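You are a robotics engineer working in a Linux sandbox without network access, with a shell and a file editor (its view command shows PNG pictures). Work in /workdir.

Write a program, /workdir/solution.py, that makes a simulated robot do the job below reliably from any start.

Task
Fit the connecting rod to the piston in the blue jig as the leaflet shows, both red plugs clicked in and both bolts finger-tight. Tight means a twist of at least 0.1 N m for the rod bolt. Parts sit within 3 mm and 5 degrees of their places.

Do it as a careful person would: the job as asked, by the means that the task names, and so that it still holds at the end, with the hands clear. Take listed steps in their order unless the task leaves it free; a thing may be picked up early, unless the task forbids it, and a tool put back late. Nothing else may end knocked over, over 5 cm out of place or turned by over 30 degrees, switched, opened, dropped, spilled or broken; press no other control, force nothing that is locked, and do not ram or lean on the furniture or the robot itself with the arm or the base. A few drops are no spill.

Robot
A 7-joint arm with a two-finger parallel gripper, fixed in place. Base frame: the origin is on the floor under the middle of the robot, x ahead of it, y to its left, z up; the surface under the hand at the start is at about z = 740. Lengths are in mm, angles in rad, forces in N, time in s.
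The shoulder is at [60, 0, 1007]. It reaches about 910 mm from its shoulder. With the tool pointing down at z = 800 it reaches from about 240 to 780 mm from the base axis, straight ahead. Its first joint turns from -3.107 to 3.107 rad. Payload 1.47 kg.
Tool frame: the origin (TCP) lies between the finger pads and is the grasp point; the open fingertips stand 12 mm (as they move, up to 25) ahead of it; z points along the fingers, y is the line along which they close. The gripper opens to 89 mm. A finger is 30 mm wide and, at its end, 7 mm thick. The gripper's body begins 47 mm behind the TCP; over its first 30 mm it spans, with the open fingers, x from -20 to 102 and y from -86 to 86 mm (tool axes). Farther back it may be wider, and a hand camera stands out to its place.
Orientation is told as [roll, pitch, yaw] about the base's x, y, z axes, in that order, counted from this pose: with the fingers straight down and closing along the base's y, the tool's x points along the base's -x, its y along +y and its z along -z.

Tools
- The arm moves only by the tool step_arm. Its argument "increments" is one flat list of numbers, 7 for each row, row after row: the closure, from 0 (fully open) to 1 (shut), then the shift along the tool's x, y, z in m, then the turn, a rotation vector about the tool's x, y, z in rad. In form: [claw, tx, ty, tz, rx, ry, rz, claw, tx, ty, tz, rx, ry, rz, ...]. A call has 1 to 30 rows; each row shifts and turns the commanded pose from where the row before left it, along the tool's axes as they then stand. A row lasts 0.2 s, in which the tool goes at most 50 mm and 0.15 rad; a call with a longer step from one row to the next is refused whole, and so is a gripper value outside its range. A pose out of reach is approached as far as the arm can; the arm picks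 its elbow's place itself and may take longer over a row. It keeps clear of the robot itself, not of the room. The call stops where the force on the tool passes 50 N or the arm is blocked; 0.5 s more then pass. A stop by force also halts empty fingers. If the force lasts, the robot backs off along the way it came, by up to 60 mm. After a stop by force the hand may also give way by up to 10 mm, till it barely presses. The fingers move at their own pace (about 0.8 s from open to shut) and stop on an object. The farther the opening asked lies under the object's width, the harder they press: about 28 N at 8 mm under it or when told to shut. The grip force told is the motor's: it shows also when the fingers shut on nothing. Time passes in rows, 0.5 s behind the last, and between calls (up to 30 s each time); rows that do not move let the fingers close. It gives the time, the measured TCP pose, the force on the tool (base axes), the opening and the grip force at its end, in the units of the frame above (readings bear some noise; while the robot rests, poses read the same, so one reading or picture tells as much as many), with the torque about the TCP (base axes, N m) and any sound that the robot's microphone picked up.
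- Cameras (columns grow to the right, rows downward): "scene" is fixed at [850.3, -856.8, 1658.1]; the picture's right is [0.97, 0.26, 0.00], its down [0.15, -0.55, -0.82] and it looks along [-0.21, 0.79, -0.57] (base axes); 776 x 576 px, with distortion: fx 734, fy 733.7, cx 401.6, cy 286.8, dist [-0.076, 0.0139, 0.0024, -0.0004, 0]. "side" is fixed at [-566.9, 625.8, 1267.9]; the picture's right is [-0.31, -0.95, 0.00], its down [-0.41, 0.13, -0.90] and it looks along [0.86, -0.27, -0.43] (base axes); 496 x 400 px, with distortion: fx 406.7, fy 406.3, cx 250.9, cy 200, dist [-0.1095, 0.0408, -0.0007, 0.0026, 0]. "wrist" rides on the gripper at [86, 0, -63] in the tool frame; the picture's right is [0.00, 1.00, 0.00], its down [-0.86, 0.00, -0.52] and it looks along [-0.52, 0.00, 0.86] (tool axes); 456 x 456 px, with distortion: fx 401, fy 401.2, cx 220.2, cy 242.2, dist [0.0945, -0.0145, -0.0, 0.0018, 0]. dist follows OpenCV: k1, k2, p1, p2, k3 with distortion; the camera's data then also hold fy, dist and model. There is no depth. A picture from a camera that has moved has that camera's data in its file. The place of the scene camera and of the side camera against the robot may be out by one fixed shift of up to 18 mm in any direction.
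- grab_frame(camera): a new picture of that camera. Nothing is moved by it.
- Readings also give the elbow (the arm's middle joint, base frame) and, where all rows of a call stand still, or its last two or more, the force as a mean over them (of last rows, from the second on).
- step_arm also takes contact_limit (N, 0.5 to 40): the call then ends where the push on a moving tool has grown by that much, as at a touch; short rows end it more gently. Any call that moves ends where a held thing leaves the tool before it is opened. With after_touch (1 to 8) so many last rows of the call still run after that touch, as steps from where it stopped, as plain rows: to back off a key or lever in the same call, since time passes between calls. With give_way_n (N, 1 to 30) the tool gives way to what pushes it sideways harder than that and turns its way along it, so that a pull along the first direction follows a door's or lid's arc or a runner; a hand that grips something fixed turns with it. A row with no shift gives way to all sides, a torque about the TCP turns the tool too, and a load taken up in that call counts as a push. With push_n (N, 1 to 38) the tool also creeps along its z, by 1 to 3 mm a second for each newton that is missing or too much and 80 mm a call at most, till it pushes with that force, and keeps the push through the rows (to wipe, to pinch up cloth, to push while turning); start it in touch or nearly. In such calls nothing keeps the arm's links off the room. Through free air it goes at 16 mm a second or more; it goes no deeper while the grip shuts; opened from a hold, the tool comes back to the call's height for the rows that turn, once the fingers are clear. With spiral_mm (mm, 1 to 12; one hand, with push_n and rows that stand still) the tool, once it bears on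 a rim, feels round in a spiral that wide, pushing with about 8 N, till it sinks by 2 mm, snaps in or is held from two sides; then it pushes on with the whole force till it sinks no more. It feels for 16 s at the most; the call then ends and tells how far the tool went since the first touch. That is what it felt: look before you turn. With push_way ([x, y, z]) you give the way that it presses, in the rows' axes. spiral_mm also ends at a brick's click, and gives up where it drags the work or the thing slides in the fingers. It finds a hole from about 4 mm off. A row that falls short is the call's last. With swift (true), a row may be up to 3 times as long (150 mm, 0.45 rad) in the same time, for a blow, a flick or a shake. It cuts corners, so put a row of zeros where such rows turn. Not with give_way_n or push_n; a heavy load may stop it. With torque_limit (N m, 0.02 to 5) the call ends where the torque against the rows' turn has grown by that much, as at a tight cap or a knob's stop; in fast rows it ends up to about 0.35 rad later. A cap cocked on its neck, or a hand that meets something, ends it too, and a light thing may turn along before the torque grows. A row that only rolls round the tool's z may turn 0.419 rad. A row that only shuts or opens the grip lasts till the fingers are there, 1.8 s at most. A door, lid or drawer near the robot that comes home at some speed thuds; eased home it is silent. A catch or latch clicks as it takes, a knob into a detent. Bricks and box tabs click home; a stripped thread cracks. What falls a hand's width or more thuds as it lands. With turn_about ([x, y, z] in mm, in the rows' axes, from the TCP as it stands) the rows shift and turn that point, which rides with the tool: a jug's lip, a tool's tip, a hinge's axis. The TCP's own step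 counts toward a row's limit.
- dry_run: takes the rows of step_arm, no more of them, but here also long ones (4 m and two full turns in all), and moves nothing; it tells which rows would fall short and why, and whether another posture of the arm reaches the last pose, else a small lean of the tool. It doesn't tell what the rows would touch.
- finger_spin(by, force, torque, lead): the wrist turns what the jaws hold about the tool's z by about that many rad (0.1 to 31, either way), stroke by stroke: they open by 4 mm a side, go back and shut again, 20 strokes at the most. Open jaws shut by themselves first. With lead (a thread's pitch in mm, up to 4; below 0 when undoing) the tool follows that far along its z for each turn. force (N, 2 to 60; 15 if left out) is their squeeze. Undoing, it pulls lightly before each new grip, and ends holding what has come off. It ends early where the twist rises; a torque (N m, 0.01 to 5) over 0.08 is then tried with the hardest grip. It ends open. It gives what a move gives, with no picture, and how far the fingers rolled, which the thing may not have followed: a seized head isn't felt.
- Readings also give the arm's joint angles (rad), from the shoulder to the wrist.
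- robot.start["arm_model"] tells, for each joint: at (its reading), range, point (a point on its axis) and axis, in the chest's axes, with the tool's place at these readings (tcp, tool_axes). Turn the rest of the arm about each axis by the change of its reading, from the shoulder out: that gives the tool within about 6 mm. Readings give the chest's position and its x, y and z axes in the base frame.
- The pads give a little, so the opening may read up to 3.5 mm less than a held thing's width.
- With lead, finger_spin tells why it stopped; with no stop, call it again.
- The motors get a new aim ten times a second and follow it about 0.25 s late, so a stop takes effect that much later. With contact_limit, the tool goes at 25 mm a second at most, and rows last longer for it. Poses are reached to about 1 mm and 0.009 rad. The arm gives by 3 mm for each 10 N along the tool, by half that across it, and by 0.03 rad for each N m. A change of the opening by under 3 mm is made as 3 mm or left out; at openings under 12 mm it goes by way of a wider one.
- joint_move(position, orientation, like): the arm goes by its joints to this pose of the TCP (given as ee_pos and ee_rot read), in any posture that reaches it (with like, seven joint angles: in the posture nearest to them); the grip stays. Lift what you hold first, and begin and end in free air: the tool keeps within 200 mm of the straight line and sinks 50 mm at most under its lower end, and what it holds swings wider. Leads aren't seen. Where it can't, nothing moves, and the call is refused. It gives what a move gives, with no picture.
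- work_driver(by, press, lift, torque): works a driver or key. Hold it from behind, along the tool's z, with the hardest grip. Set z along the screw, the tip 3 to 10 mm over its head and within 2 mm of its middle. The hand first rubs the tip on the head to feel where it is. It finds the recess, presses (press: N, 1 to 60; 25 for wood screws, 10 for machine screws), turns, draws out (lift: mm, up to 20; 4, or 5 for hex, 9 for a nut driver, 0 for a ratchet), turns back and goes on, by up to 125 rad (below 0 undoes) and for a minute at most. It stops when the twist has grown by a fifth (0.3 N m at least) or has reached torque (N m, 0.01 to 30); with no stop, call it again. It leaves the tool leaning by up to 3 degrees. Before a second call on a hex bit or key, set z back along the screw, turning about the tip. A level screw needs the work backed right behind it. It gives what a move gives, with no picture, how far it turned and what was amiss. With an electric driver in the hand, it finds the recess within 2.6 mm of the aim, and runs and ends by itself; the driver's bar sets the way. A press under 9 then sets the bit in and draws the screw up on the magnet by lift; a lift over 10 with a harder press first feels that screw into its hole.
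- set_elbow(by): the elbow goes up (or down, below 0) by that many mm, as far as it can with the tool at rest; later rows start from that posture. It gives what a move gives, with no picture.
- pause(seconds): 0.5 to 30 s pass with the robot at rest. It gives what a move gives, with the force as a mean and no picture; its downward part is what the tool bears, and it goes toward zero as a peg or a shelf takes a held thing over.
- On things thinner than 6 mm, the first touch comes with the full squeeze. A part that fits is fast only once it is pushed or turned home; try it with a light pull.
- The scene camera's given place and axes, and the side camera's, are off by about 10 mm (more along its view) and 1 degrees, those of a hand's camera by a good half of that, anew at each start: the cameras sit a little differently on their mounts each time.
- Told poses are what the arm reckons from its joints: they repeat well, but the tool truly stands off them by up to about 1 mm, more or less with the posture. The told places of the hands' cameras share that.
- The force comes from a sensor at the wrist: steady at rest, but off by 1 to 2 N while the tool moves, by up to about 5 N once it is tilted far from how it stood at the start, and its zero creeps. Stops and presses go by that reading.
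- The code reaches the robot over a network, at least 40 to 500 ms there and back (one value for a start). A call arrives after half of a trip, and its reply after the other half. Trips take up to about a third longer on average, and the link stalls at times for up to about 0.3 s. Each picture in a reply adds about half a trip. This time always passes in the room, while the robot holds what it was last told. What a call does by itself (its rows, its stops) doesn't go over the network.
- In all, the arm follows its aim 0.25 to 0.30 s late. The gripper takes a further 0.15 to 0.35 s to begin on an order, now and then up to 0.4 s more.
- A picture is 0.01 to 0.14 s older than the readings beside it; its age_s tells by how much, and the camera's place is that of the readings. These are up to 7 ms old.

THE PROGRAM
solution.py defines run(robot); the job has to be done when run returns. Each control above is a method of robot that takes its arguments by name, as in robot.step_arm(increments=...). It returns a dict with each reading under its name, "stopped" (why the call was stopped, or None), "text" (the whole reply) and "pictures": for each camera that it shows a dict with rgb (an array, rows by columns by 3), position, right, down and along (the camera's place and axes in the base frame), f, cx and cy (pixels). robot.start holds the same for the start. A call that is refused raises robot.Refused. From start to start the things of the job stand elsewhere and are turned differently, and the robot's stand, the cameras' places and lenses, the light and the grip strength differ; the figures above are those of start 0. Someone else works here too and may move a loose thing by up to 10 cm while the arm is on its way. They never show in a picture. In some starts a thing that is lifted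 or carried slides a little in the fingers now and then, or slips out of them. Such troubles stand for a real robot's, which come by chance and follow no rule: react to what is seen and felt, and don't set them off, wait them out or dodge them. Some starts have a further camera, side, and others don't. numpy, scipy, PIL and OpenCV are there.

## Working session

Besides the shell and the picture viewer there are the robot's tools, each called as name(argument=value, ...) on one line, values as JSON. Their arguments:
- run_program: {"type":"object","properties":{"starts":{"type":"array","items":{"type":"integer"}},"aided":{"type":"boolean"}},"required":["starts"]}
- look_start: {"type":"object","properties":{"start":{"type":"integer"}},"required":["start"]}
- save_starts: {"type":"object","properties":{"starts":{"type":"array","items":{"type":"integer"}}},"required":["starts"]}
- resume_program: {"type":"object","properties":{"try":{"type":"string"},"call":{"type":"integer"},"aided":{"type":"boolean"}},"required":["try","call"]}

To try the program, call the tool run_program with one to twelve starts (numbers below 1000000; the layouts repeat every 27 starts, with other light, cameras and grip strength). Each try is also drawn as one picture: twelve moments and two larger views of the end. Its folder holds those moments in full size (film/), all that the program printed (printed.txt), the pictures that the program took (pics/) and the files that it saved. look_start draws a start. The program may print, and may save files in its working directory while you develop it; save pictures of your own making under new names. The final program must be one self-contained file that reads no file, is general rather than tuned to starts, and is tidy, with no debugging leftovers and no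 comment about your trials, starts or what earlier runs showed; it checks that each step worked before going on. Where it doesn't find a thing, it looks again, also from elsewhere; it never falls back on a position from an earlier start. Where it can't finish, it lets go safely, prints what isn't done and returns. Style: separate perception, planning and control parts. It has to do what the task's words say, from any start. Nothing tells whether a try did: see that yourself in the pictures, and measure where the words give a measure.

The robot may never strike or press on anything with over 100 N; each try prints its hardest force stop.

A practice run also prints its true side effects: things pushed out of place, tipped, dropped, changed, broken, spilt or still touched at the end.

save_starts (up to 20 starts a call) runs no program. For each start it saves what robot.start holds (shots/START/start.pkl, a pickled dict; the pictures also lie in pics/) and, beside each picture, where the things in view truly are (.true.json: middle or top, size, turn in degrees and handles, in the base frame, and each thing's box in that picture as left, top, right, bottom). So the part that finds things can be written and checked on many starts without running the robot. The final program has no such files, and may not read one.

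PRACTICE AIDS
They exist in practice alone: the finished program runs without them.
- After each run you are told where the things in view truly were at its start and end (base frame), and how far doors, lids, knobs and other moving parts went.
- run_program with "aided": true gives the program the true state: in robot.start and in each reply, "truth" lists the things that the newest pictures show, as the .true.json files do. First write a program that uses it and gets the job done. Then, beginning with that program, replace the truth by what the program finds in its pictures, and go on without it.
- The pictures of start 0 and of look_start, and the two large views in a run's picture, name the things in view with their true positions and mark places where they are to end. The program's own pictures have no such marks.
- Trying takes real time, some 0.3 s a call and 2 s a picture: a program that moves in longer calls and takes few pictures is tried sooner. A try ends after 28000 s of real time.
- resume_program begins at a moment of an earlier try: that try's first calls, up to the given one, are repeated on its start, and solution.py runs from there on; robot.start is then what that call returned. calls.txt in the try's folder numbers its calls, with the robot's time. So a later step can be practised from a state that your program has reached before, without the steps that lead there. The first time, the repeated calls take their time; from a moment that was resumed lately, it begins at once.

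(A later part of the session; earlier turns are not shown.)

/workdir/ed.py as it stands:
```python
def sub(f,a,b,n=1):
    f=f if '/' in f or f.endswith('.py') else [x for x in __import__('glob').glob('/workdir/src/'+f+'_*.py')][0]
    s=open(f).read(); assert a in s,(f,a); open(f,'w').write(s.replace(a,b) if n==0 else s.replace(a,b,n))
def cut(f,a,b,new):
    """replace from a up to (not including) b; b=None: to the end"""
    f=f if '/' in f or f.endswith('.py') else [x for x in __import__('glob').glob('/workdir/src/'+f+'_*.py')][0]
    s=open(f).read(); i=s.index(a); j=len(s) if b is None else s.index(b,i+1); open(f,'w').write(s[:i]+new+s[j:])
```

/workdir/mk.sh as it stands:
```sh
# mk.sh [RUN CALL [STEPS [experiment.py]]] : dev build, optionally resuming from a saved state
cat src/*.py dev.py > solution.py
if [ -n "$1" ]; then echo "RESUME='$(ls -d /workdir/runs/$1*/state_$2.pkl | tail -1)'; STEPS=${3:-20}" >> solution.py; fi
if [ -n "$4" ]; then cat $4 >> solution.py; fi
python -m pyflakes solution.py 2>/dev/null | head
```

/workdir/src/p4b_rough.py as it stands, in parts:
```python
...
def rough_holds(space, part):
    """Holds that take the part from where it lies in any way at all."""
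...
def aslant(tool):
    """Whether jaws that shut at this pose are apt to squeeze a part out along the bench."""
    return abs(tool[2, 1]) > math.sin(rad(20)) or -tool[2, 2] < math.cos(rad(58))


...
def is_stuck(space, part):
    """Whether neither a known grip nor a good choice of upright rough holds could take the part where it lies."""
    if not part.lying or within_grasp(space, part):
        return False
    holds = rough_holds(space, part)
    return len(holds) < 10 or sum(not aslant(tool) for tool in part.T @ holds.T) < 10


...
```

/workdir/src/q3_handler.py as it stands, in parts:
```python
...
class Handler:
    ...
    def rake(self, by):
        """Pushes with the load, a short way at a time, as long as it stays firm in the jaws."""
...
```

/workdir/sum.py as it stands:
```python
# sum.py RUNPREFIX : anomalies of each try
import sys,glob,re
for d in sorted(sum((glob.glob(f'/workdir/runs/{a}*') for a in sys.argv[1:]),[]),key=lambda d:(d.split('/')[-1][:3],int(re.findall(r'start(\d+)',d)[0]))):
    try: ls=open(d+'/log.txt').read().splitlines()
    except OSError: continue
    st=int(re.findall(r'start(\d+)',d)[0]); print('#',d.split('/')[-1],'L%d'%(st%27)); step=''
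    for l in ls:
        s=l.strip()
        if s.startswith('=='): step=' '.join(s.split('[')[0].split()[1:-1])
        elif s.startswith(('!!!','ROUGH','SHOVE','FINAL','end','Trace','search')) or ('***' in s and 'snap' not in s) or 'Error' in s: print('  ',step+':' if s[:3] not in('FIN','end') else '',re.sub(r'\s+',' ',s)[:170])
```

```bash
cd /workdir; python sum.py 059 | cut -c1-180; grep -n -A14 "^== rear sleeve 0.0" runs/059_start108/log.txt | cut -c1-220;  sed -n '/^== lower shell 0.0/,/^== core/p' runs/059_start107/log.txt | grep -v "^      \|touch\|left\|jig seen\|advanced" | cut -c1-200 | head -70
```

```text
# 059_start107 L26
   rod: SHOVE? stuck False core [156.8 126.8 28.2] lying 0.45 25s
   rod: SHOVE? stuck True shell [ 2.2 129.9 26.4] lying 0.51 36s
   rod: SHOVE shell [ 2.2 129.9 26.4] lying 0.51 None 8s
   rod: SHOVE shell [ 2.2 129.9 26.4] lying 0.51 ('[-111.1 103.9 139.8] tilt 34 lean -31 cam -80', 24.0, array([ 36., -10.])) 201s
   rod: search None [ 37.9 120.2 13.2]
   lower shell: ROUGH ('[ 47.1 114.9 36.3] tilt 27 lean -27 cam 35', 'w 32.0 op 36', 'STAGE [377.5 -63.5 26.4]') 23s
   lower shell: SHOVE shell [ 29.8 123.9 26.8] z[-0.18 0.27 -0.95] 0.68 ('[ 21.1 104. 36. ] tilt 24 lean 0 cam -5', 0.0, array([34., -0.])) 17s
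   lower shell: search shell [ 58.4 127.3 14.4]
   lower shell: ROUGH ('[ 53.8 114.3 38.3] tilt 20 lean 9 cam 150', 'w 28.0 op 32', 'STAGE [380. -67. 26.4]') 25s
   lower shell: !!! the shell cannot be brought to its place as it is held [c404 p86]
   lower shell: search shell [ 37.6 129.5 20.1]
   lower shell: ROUGH ('[ 40.1 128.2 37. ] tilt 27 lean 17 cam -78', 'w 32.0 op 36', 'STAGE [380. -67. 26.4]') 27s
   lower shell: SHOVE shell [ 24.7 118.2 26.5] lying 0.56 ('[ 34.2 131.3 42.4] tilt 27 lean 19 cam -87', 0.0, array([20., -5.])) 23s
   lower shell: !!! the arm was stopped on its way (stopped in row 3: the force on the tool changed by as much as was asked) [c460 p96]
   lower shell: ROUGH ('[ 40.8 129.4 38. ] tilt 27 lean 15 cam -76', 'w 28.0 op 32', 'STAGE [380. -67. 26.4]') 29s
   lower shell: SHOVE shell [ 24.8 118.3 26.5] lying 0.56 ('[ 33.5 133.4 41.8] tilt 28 lean 18 cam -87', 0.0, array([20., -5.])) 25s
   lower shell: search shell [ 41.5 113.8 13.3]
   lower shell: ROUGH ('[ 41.6 129.5 36.9] tilt 28 lean 16 cam -78', 'w 28.0 op 32', 'STAGE [380. -67. 26.4]') 28s
   lower shell: SHOVE shell [ 24.8 118.3 26.5] lying 0.56 ('[ 32.6 130.4 36.9] tilt 28 lean 18 cam -81', 0.0, array([20., -5.])) 23s
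   lower shell: search shell [ 40. 114.1 13.3]
   lower shell: ROUGH ('[ 39.9 128.6 37.5] tilt 29 lean 18 cam -80', 'w 36.0 op 40', 'STAGE [380. -67. 26.4]') 29s
   lower shell: SHOVE shell [ 25.8 118.8 26.5] lying 0.57 ('[ 35.8 129.4 40. ] tilt 26 lean 17 cam -83', 0.0, array([30., -0.])) 23s
   lower shell: ROUGH ('[ 41.9 127.5 37.4] tilt 26 lean 16 cam -77', 'w 32.0 op 36', 'STAGE [380. -67. 26.4]') 25s
   lower shell: SHOVE shell [ 25.8 119. 26.5] lying 0.57 ('[ 41.1 116.3 35.4] tilt 20 lean 17 cam -82', 0.0, array([33., -0.])) 22s
   lower shell: search shell [ 54.2 118.9 13.3]
   lower shell: ROUGH ('[ 43.2 125.8 37.6] tilt 26 lean 18 cam -86', 'w 60.0 op 64', 'STAGE [380. -67. 26.4]') 27s
   lower shell: SHOVE shell [ 38.7 123.6 26.5] lying 0.59 ('[ 44.1 132.7 34.8] tilt 27 lean 17 cam -88', 0.0, array([18., -0.])) 23s
   lower shell: !!! no good hold on the shell was found [c665 p129]
   lower shell: search None None
   lower shell: ROUGH ('[ 47.2 127.9 36.9] tilt 26 lean 16 cam -85', 'w 60.0 op 64', 'STAGE [380. -67. 26.4]') 28s
   lower shell: search shell [381.2 -66.8 9.5]
   core: ROUGH ('[148.8 117.6 39.4] tilt 23 lean -16 cam -112', 'w 68.0 op 72', 'STAGE [380. -67. 28.]') 22s
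   front bolt: ROUGH ('[-71.7 125.6 30.5] tilt 50 lean -0 cam 55', 'w 24.0 op 28', 'STAGE [427.7 -65.6 8.2]') 21s
   front bolt: search bolt [439.8 -67.3 6.4]
    FINAL pin [3 1 0]/155; lower shell [1 1 0]/1; core [ 0 0 -1]/21; upper shell [ 1 0 -1]/179;
    end [c1165 p230] clock 2614 real 2894 cpu 1090
# 059_start108 L0
   rod: SHOVE? stuck False bolt [-216. 138.8 9.1] lying 0.48 24s
   rear sleeve: !!! the sleeve is no longer there [c245 p50]
   front sleeve: search sleeve [-60.6 126.7 8.3]
   front sleeve: ROUGH None 27s
   front sleeve: SHOVE sleeve [ 7. 129.8 8.2] lying 0.58 ('[ 30.1 118.4 33.8] tilt 40 lean -22 cam 26', 0.0, array([-20., -0.])) 102s
   front sleeve: ROUGH None 14s
   front sleeve: SHOVE sleeve [ -5.5 131.2 8.3] lying 0.61 None 181s
   front sleeve: !!! there is no way to take the sleeve [c360 p70]
   front sleeve: ROUGH None 16s
   front sleeve: SHOVE sleeve [ -5.7 131.1 8.3] lying 0.60 None 216s
   front sleeve: !!! there is no way to take the sleeve [c370 p72]
   front sleeve: ROUGH None 18s
   front sleeve: SHOVE sleeve [ -5. 131.3 8.3] lying 0.62 None 227s
   front sleeve: !!! there is no way to take the sleeve [c380 p74]
   front sleeve: ROUGH None 17s
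   front sleeve: SHOVE sleeve [ -5. 131.1 8.3] lying 0.64 None 212s
   front sleeve: !!! there is no way to take the sleeve [c390 p76]
   front sleeve: ROUGH None 17s
   front sleeve: SHOVE sleeve [ -5.3 131.2 8.3] lying 0.63 None 236s
   front sleeve: !!! there is no way to take the sleeve [c400 p78]
   front sleeve: ROUGH None 19s
   front sleeve: SHOVE sleeve [ -5.4 131.1 8.3] lying 0.62 None 242s
   front sleeve: !!! there is no way to take the sleeve [c410 p80]
   front sleeve: ROUGH None 18s
   front sleeve: SHOVE sleeve [ -4.9 131.4 8.3] lying 0.60 None 223s
   front sleeve: !!! there is no way to take the sleeve [c420 p82]
    FINAL pin [-1 1 0]/62;
    end [c423 p82] clock 1250 real 2942 cpu 2113
# 059_start109 L1
   rod: SHOVE? stuck False sleeve [-235.7 -120.8 16. ] lying 0.61 6s
   rod: SHOVE? stuck False bolt [-202.4 44.5 16.2] lying 0.52 39s
   rod: SHOVE? stuck False bolt [-244.9 60.9 16.2] lying 0.40 34s
   rear bolt: ROUGH ('[-210.1 36.7 36.2] tilt 1 lean -1 cam -144', 'w 20.0 op 24', 'STAGE [ 137. -139. 8.2]') 26s
   rear bolt: ROUGH ('[-257.8 54.7 38.2] tilt 8 lean -0 cam 77', 'w 48.0 op 52', 'STAGE [442.9 -79. 8.2]') 23s
   front bolt: search bolt [440.3 -67. 11.5]
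    FINAL pin [2 0 0]/3; lower shell [2 0 0]/1; core [ 2 0 -2]/13; upper shell [ 1 0 -1]/179;
    end [c717 p136] clock 1721 real 1647 cpu 325
# 059_start110 L2
    FINAL pin [ 3 -1 0]/11; lower shell [1 1 0]/1; core [ 1 0 -2]/0; upper shell [ 1 0 -1]/179;
    end [c620 p122] clock 1187 real 1228 cpu 203
51:== rear sleeve 0.0 [c225 p47] clock 543 real 595 cpu 153
52-  confirm True sleeve [-60.6 126.7   8.3] lying 0.31 by 0.7 mm 0.0 deg [c237 p49]
53-  plan ('[-70.7 116.5  31.2] tilt 15 lean 0 cam -135', 'w 12.0 op 25', '') 2s
54-  !!! the sleeve is no longer there [c245 p50]
55-== rear sleeve 0.5 [c245 p50] clock 594 real 635 cpu 165
56-  confirm True sleeve [-99.3  79.7   8.3] lying 0.60 by 0.9 mm 0.0 deg [c255 p52]
57-  plan ('[-96.3  78.9  34.2] tilt 0 lean 0 cam 165', 'w 12.0 op 25', '') 4s
58-  true_up 1.1 0.006 -> 0.7 0.006
59-  picked op 11.7 refit 0.3 mm 0.2 deg [c268 p54]
60-  carried [  2.9  36.5 222.6] tilt 0 lean -0 cam -180 gap 0 op 20.0 [c271 p54]
61-  pads 0.68 [-0.1 -0. ] 0.0 deg true [-1. -0. -0.] tilt 0 p55
62-  jig seen [-0.1  0.   0.5]
63-  touch 4 [  2.7  36.4 229.9] F[-0.4  0.1  0.5] op 11.7 the force on the tool changed by as much as w to go 9.8 [c275 p55]
64-  advanced short 6.8 [  2.7  36.4 229.9] F[-0.4  0.1  0.5] op 11.7 the force on the tool changed by as much as w [c275 p55]
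65-  spiral 5 3 moved [ 1.3 -1.  -7.1] [  3.9  35.4 222.8] F[-0.7 -0.2  4. ] op 11.7 it sank and bears again, or is held from two  [c276 p55]
== lower shell 0.0 [c329 p72] clock 684 real 1051 cpu 444
  confirm True shell [ 29.8 123.9  26.8] z[-0.18  0.27 -0.95] 0.68 by 0.3 mm 0.5 deg [c337 p74]
  plan None 0s
  ROUGH ('[ 47.1 114.9  36.3] tilt 27 lean -27 cam 35', 'w 32.0 op 36', 'STAGE [377.5 -63.5  26.4]') 23s
  SHOVE shell [ 29.8 123.9  26.8] z[-0.18  0.27 -0.95] 0.68 ('[ 21.1 104.   36. ] tilt 24 lean 0 cam -5', 0.0, array([34., -0.])) 17s
  confirm False shell [ 60.9 123.8  26.9] z[-0.18  0.27 -0.95] 0.68 by 0.0 mm 0.0 deg [c358 p76]
  search shell [ 58.4 127.3  14.4]
    review 6 new: shell [ 33.7 122.3  26.4] lying 0.57 doubts [[-54.0, 86.0], [-126.0, 158.0], [-213.0, 158.0]] lacking [] 10s [c383 p82]
  confirm True shell [ 33.6 122.4  26.5] lying 0.59 by 0.1 mm 0.4 deg [c390 p84]
  plan None 0s
  ROUGH ('[ 53.8 114.3  38.3] tilt 20 lean 9 cam 150', 'w 28.0 op 32', 'STAGE [380.  -67.   26.4]') 25s
  true_up 2.1 0.004 -> 0.7 0.007
  picked op 2.8 refit 7.7 mm 0.2 deg [c404 p86]
  !!! the shell cannot be brought to its place as it is held [c404 p86]
recover [ 53.8 114.3  82.5] F[ 0.2 -0.4 -2.4] op 2.8  [c404 p86]
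== lower shell 0.5 [c409 p86] clock 909 real 1265 cpu 534
  confirm False shell [ 37.6 129.5  33.3] z[ 0.  0. -1.] 1.00 by 0.0 mm 0.0 deg [c416 p88]
  search shell [ 37.6 129.5  20.1]
    review 6 new: shell [ 24.7 117.9  26.4] lying 0.56 doubts [[-51.0, 86.0], [168.0, 77.0], [267.0, 113.0]] lacking [] 11s [c441 p94]
  confirm True shell [ 24.7 118.2  26.5] lying 0.56 by 0.3 mm 0.5 deg [c450 p96]
  plan None 0s
  ROUGH ('[ 40.1 128.2  37. ] tilt 27 lean 17 cam -78', 'w 32.0 op 36', 'STAGE [380.  -67.   26.4]') 27s
  SHOVE shell [ 24.7 118.2  26.5] lying 0.56 ('[ 34.2 131.3  42.4] tilt 27 lean 19 cam -87', 0.0, array([20., -5.])) 23s
  true_up 1.7 0.003 -> 1.6 0.006
  !!! the arm was stopped on its way (stopped in row 3: the force on the tool changed by as much as was asked) [c460 p96]
  confirm True shell [ 24.8 118.3  26.5] lying 0.56 by 0.5 mm 0.4 deg [c467 p97]
  plan None 0s
  ROUGH ('[ 40.8 129.4  38. ] tilt 27 lean 15 cam -76', 'w 28.0 op 32', 'STAGE [380.  -67.   26.4]') 29s
  SHOVE shell [ 24.8 118.3  26.5] lying 0.56 ('[ 33.5 133.4  41.8] tilt 28 lean 18 cam -87', 0.0, array([20., -5.])) 25s
  true_up 1.5 0.008 -> 1.6 0.004
  confirm False shell [ 41.5 113.8  26.5] lying 0.56 by 0.0 mm 0.0 deg [c488 p99]
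  search shell [ 41.5 113.8  13.3]
    review 6 new: shell [ 24.7 118.2  26.5] lying 0.54 doubts [[246.0, 113.0], [39.0, 89.0], [288.0, 113.0]] lacking [] 10s [c510 p105]
  confirm True shell [ 24.8 118.3  26.5] lying 0.56 by 0.1 mm 0.2 deg [c523 p107]
  plan None 0s
  ROUGH ('[ 41.6 129.5  36.9] tilt 28 lean 16 cam -78', 'w 28.0 op 32', 'STAGE [380.  -67.   26.4]') 28s
  SHOVE shell [ 24.8 118.3  26.5] lying 0.56 ('[ 32.6 130.4  36.9] tilt 28 lean 18 cam -81', 0.0, array([20., -5.])) 23s
  true_up 5.6 0.014 -> 4.9 0.007
  confirm False shell [ 40.  114.1  26.5] lying 0.56 by 0.0 mm 0.0 deg [c545 p109]
  search shell [ 40.  114.1  13.3]
    review 6 new: shell [ 25.8 118.8  26.5] lying 0.53 doubts [[192.0, 71.0]] lacking [] 9s [c568 p115]
  confirm True shell [ 25.8 118.8  26.5] lying 0.57 by 0.0 mm 0.6 deg [c581 p117]
  plan None 0s
  ROUGH ('[ 39.9 128.6  37.5] tilt 29 lean 18 cam -80', 'w 36.0 op 40', 'STAGE [380.  -67.   26.4]') 29s
  SHOVE shell [ 25.8 118.8  26.5] lying 0.57 ('[ 35.8 129.4  40. ] tilt 26 lean 17 cam -83', 0.0, array([30., -0.])) 23s
  true_up 5.5 0.015 -> 5.1 0.008
  confirm True shell [ 25.8 119.   26.5] lying 0.57 by 1.0 mm 0.1 deg [c604 p119]
  plan None 0s
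  ROUGH ('[ 41.9 127.5  37.4] tilt 26 lean 16 cam -77', 'w 32.0 op 36', 'STAGE [380.  -67.   26.4]') 25s
  SHOVE shell [ 25.8 119.   26.5] lying 0.57 ('[ 41.1 116.3  35.4] tilt 20 lean 17 cam -82', 0.0, array([33., -0.])) 22s
  true_up 2.2 0.004 -> 1.8 0.010
  confirm False shell [ 54.1 118.9  26.5] lying 0.57 by 0.0 mm 0.0 deg [c622 p121]
  search shell [ 54.2 118.9  13.3]
    review 6 new: shell [ 38.4 123.7  26.5] lying 0.54 doubts [[-42.0, 86.0], [-111.0, 59.0], [-108.0, -22.0]] lacking [] 11s [c646 p127]
  confirm True shell [ 38.7 123.6  26.5] lying 0.59 by 0.3 mm 0.0 deg [c656 p129]
  plan None 0s
  ROUGH ('[ 43.2 125.8  37.6] tilt 26 lean 18 cam -86', 'w 60.0 op 64', 'STAGE [380.  -67.   26.4]') 27s
  SHOVE shell [ 38.7 123.6  26.5] lying 0.59 ('[ 44.1 132.7  34.8] tilt 27 lean 17 cam -88', 0.0, array([18., -0.])) 23s
  true_up 1.7 0.002 -> 0.9 0.003
  !!! no good hold on the shell was found [c665 p129]
search None None
  fixtures stand [157.  -8.] wide board [-206.   15.] narrow board [287. -12.] leaflet [-582.   -3.] 3s
    confirm True core [156.9 127.   28.2] lying 0.45 by 0.6 mm 0.9 deg [c726 p145]
    confirm True cap [459.7 -97.8   0.3] lying 0.60 by 0.1 mm 0.1 deg [c726 p145]
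    confirm False bolt [-198.3 -102.5   16.2] lying 0.53 by 0.0 mm 0.0 deg [c726 p145]
    confirm True shell [394.7   4.7   0.2] lying 0.62 by 0.1 mm 0.0 deg [c726 p145]
    confirm True bolt [-63.1 135.9   8.3] lying 0.53 by 0.2 mm 0.1 deg [c726 p145]
    confirm True shell [ 43.4 127.4  26.5] lying 0.54 by 11.7 mm 9.6 deg [c726 p145]
  review 16 new: bolt [-263.7 -158.1    8. ] lying 0.61 doubts [[273.0, -103.0], [-198.0, -7.0], [180.0, 128.0]] lacking [] 11s [c726 p145]
== lower shell 1.0 [c726 p145] clock 1726 real 2104 cpu 958
```

```bash
cd /workdir; python - <<'E'
from ed import *
sub('/workdir/src/p4b_rough.py','''    holds = rough_holds(space, part)
    return len(holds) < 10 or sum(not aslant(tool) for tool in part.T @ holds.T) < 10
''','''    holds, enough = rough_holds(space, part), 10 if part.kind.lathed else 40
    return len(holds) < enough or sum(not aslant(tool) for tool in part.T @ holds.T) < enough
''')
E
sh mk.sh
```

```text
(no output)
```

run_program(starts=[111,112,114,115,119], aided=true)

```text
start 111: the program ran to its end; ended at 1280 s after 649 calls; force stops 0; side effects: none; picture: runs/060_start111/film.png
truly, at the start (base frame, mm): connecting rod middle [352.0, -282.0, 831.0], turned -128.0 degrees; rod bearing cap middle [147.0, -461.0, 757.0], turned -114.0 degrees; bare piston middle [492.0, -195.0, 790.0], turned -135.0 degrees; gudgeon pin middle [671.0, 26.0, 761.0], turned 30.0 degrees; bearing shell middle [264.0, -209.0, 753.0], turned -66.0 degrees; bearing shell middle [259.0, -514.0, 753.0], turned -140.0 degrees; yellow transit core middle [389.0, -488.0, 768.0], turned -58.0 degrees; dowel sleeve middle [660.0, -81.0, 756.0], turned -179.0 degrees; dowel sleeve middle [784.0, -29.0, 748.0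], turned 9.0 degrees; red pin plug middle [614.0, -31.0, 767.0], turned 38.0 degrees; red pin plug middle [201.0, -314.0, 767.0], turned 37.0 degrees; rod bolt middle [506.0, -28.0, 752.0], turned 158.0 degrees; rod bolt middle [595.0, -176.0, 752.0], turned 45.0 degrees; wide parts board middle [630.0, -43.0, 759.0], turned -135.0 degrees
truly, at the end (base frame, mm): connecting rod middle [492.0, -195.0, 859.0], turned -134.0 degrees; rod bearing cap middle [492.0, -196.0, 953.0], turned -134.0 degrees; bare piston middle [492.0, -195.0, 790.0], turned -135.0 degrees; gudgeon pin middle [492.0, -196.0, 801.0], turned -135.0 degrees; bearing shell middle [493.0, -195.0, 923.0], turned -134.0 degrees; bearing shell middle [492.0, -195.0, 949.0], turned -135.0 degrees; yellow transit core middle [493.0, -195.0, 935.0], turned 46.0 degrees; dowel sleeve middle [466.0, -170.0, 937.0], turned -116.0 degrees; red pin plug middle [518.0, -169.0, 801.0], turned -45.0 degrees; red pin plug middle [466.0, -222.0, 801.0], turned -45.0 degrees; rod bolt middle [466.0, -170.0, 947.0], turned -81.0 degrees; rod bolt middle [518.0, -221.0, 947.0], turned 75.0 degrees; orange rod stand middle [360.0, -289.0, 816.0], turned -128.0 degrees; wide parts board middle [630.0, -43.0, 759.0], turned -135.0 degrees
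All parts are fitted.

start 112: the program ran to its end; ended at 1254 s after 634 calls; force stops 0; side effects: none; picture: runs/060_start112/film.png
truly, at the start (base frame, mm): connecting rod middle [461.0, -188.0, 831.0], turned -99.0 degrees; rod bearing cap middle [390.0, -494.0, 757.0], turned -19.0 degrees; bare piston middle [486.0, -40.0, 790.0], turned -90.0 degrees; gudgeon pin middle [463.0, 96.0, 761.0], turned 112.0 degrees; bearing shell middle [348.0, -166.0, 753.0], turned -69.0 degrees; bearing shell middle [453.0, -405.0, 753.0], turned -68.0 degrees; yellow transit core middle [552.0, -481.0, 768.0], turned 63.0 degrees; dowel sleeve middle [549.0, 57.0, 748.0], turned -148.0 degrees; dowel sleeve middle [528.0, 104.0, 756.0], turned 123.0 degrees; red pin plug middle [447.0, 174.0, 767.0], turned 79.0 degrees; red pin plug middle [411.0, -304.0, 767.0], turned 81.0 degrees; rod bolt middle [358.0, 25.0, 747.0], turned -61.0 degrees; orange rod stand middle [471.0, -189.0, 816.0], turned -99.0 degrees; narrow parts board middle [501.0, -310.0, 753.0], turned -92.0 degrees
truly, at the end (base frame, mm): connecting rod middle [486.0, -40.0, 859.0], turned -90.0 degrees; rod bearing cap middle [486.0, -39.0, 953.0], turned 89.0 degrees; bare piston middle [486.0, -40.0, 790.0], turned -90.0 degrees; gudgeon pin middle [486.0, -40.0, 801.0], turned 90.0 degrees; bearing shell middle [486.0, -40.0, 923.0], turned 90.0 degrees; bearing shell middle [486.0, -41.0, 949.0], turned 90.0 degrees; yellow transit core middle [486.0, -40.0, 935.0], turned 90.0 degrees; red pin plug middle [486.0, -3.0, 801.0], turned 180.0 degrees; red pin plug middle [486.0, -77.0, 801.0], turned 0.0 degrees; rod bolt middle [449.0, -40.0, 947.0], turned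 -141.0 degrees; rod bolt middle [522.0, -40.0, 947.0], turned -123.0 degrees; orange rod stand middle [471.0, -189.0, 816.0], turned -99.0 degrees; wide parts board middle [467.0, 175.0, 759.0], turned -94.0 degrees
All parts are fitted.

start 114: the program ran to its end; ended at 1538 s after 746 calls; force stops 0; side effects: none; picture: runs/060_start114/film.png
truly, at the start (base frame, mm): connecting rod middle [599.0, -253.0, 831.0], turned -92.0 degrees; rod bearing cap middle [513.0, -527.0, 757.0], turned -172.0 degrees; bare piston middle [636.0, -90.0, 790.0], turned -90.0 degrees; gudgeon pin middle [565.0, 30.0, 761.0], turned -147.0 degrees; bearing shell middle [608.0, -568.0, 753.0], turned -95.0 degrees; bearing shell middle [647.0, -501.0, 753.0], turned -96.0 degrees; yellow transit core middle [497.0, -225.0, 768.0], turned 3.0 degrees; dowel sleeve middle [528.0, -109.0, 746.0], turned 80.0 degrees; dowel sleeve middle [499.0, 115.0, 756.0], turned 81.0 degrees; red pin plug middle [586.0, 107.0, 767.0], turned 80.0 degrees; red pin plug middle [539.0, -363.0, 767.0], turned 81.0 degrees; rod bolt middle [748.0, 237.0, 747.0], turned 100.0 degrees; rod bolt middle [531.0, 96.0, 755.0], turned 36.0 degrees; orange rod stand middle [609.0, -253.0, 816.0], turned -92.0 degrees
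truly, at the end (base frame, mm): connecting rod middle [636.0, -89.0, 859.0], turned -90.0 degrees; rod bearing cap middle [636.0, -90.0, 953.0], turned -89.0 degrees; bare piston middle [636.0, -90.0, 790.0], turned -90.0 degrees; gudgeon pin middle [636.0, -90.0, 801.0], turned -90.0 degrees; bearing shell middle [637.0, -88.0, 923.0], turned -89.0 degrees; bearing shell middle [636.0, -88.0, 949.0], turned -90.0 degrees; yellow transit core middle [637.0, -88.0, 935.0], turned -89.0 degrees; dowel sleeve middle [600.0, -90.0, 937.0], turned -143.0 degrees; dowel sleeve middle [673.0, -89.0, 937.0], turned -37.0 degrees; red pin plug middle [636.0, -53.0, 801.0], turned -180.0 degrees; red pin plug middle [636.0, -127.0, 801.0], turned 0.0 degrees; rod bolt middle [600.0, -90.0, 947.0], turned 12.0 degrees; rod bolt middle [673.0, -89.0, 947.0], turned -126.0 degrees; orange rod stand middle [609.0, -253.0, 816.0], turned -92.0 degrees
front sleeve: the arm was stopped on its way (stopped in row 28: the held thing left the tool)
All parts are fitted.

start 115: the program crashed; ended at 125 s after 77 calls; force stops 0; side effects: none; picture: runs/060_start115/film.png
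truly, at the start (base frame, mm): 
truly, at the end (base frame, mm): 
^^^^^^^^^^^^^^^
  File "solution.py", line 2924, in L
    def L(*a): print('  '*G['depth']+' '.join(map(str,a)),file=LOG,flush=True)
               ~~~~~^^^^^^^^^^^^^^^^^^^^^^^^^^^^^^^^^^^^^^^^^^^^^^^^^^^^^^^^^^
  File "solution.py", line 3007, in print
    if e is not None and not isinstance(e,(Setback,SystemError)): L('CRASH',traceback.format_exc())
                                                                            ~~~~~~~~~~~~~~~~~~~~^^
    return "".join(format_exception(sys.exception(), limit=limit, chain=chain))
                   ~~~~~~~~~~~~~~~~^^^^^^^^^^^^^^^^^^^^^^^^^^^^^^^^^^^^^^^^^^^
    te = TracebackException(type(value), value, tb, limit=limit, compact=True)
    context = TracebackException(
        type(e.__context__),
    ...<6 lines>...
        max_group_depth=max_group_depth,
        _seen=_seen)
    self.stack = StackSummary._extract_from_extended_frame_gen(
                 ~~~~~~~~~~~~~~~~~~~~~~~~~~~~~~~~~~~~~~~~~~~~~^
        _walk_tb_with_full_positions(exc_traceback),
        ^^^^^^^^^^^^^^^^^^^^^^^^^^^^^^^^^^^^^^^^^^^^
        limit=limit, lookup_lines=lookup_lines,
        ^^^^^^^^^^^^^^^^^^^^^^^^^^^^^^^^^^^^^^^
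        capture_locals=capture_locals)
        ^^^^^^^^^^^^^^^^^^^^^^^^^^^^^^
    f.line
    self._set_lines()
    ~~~~~~~~~~~~~~~^^
    line = linecache.getline(self.filename, lineno).rstrip()
           ~~~~~~~~~~~~~~~~~^^^^^^^^^^^^^^^^^^^^^^^
    lines = getlines(filename, module_globals)
RecursionError: maximum recursion depth exceeded

start 119: the program ran to its end; ended at 1490 s after 730 calls; force stops 0; side effects: none; picture: runs/060_start119/film.png
truly, at the start (base frame, mm): connecting rod middle [552.0, 68.0, 831.0], turned -44.0 degrees; rod bearing cap middle [811.0, -97.0, 757.0], turned 64.0 degrees; bare piston middle [478.0, 209.0, 790.0], turned -45.0 degrees; gudgeon pin middle [490.0, 384.0, 753.0], turned 164.0 degrees; bearing shell middle [879.0, -69.0, 753.0], turned 132.0 degrees; bearing shell middle [769.0, -13.0, 753.0], turned -31.0 degrees; yellow transit core middle [834.0, 29.0, 768.0], turned -58.0 degrees; dowel sleeve middle [232.0, 279.0, 756.0], turned 126.0 degrees; dowel sleeve middle [661.0, 188.0, 748.0], turned 55.0 degrees; red pin plug middle [316.0, 309.0, 767.0], turned 130.0 degrees; red pin plug middle [588.0, -62.0, 767.0], turned 131.0 degrees; rod bolt middle [432.0, 127.0, 754.0], turned -151.0 degrees; rod bolt middle [348.0, 275.0, 755.0], turned -11.0 degrees; orange rod stand middle [559.0, 75.0, 816.0], turned -44.0 degrees; narrow parts board middle [650.0, 4.0, 753.0], turned -42.0 degrees
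truly, at the end (base frame, mm): connecting rod middle [477.0, 209.0, 859.0], turned -45.0 degrees; rod bearing cap middle [478.0, 209.0, 953.0], turned 135.0 degrees; bare piston middle [478.0, 209.0, 790.0], turned -45.0 degrees; gudgeon pin middle [479.0, 208.0, 801.0], turned 135.0 degrees; bearing shell middle [478.0, 209.0, 923.0], turned 135.0 degrees; bearing shell middle [477.0, 210.0, 949.0], turned -44.0 degrees; yellow transit core middle [478.0, 209.0, 935.0], turned 135.0 degrees; dowel sleeve middle [503.0, 235.0, 937.0], turned 95.0 degrees; red pin plug middle [452.0, 235.0, 801.0], turned -131.0 degrees; red pin plug middle [504.0, 183.0, 801.0], turned 45.0 degrees; rod bolt middle [503.0, 235.0, 947.0], turned -83.0 degrees; rod bolt middle [452.0, 183.0, 947.0], turned -50.0 degrees; orange rod stand middle [559.0, 75.0, 816.0], turned -44.0 degrees; wide parts board middle [328.0, 326.0, 759.0], turned -43.0 degrees
All parts are fitted.
```

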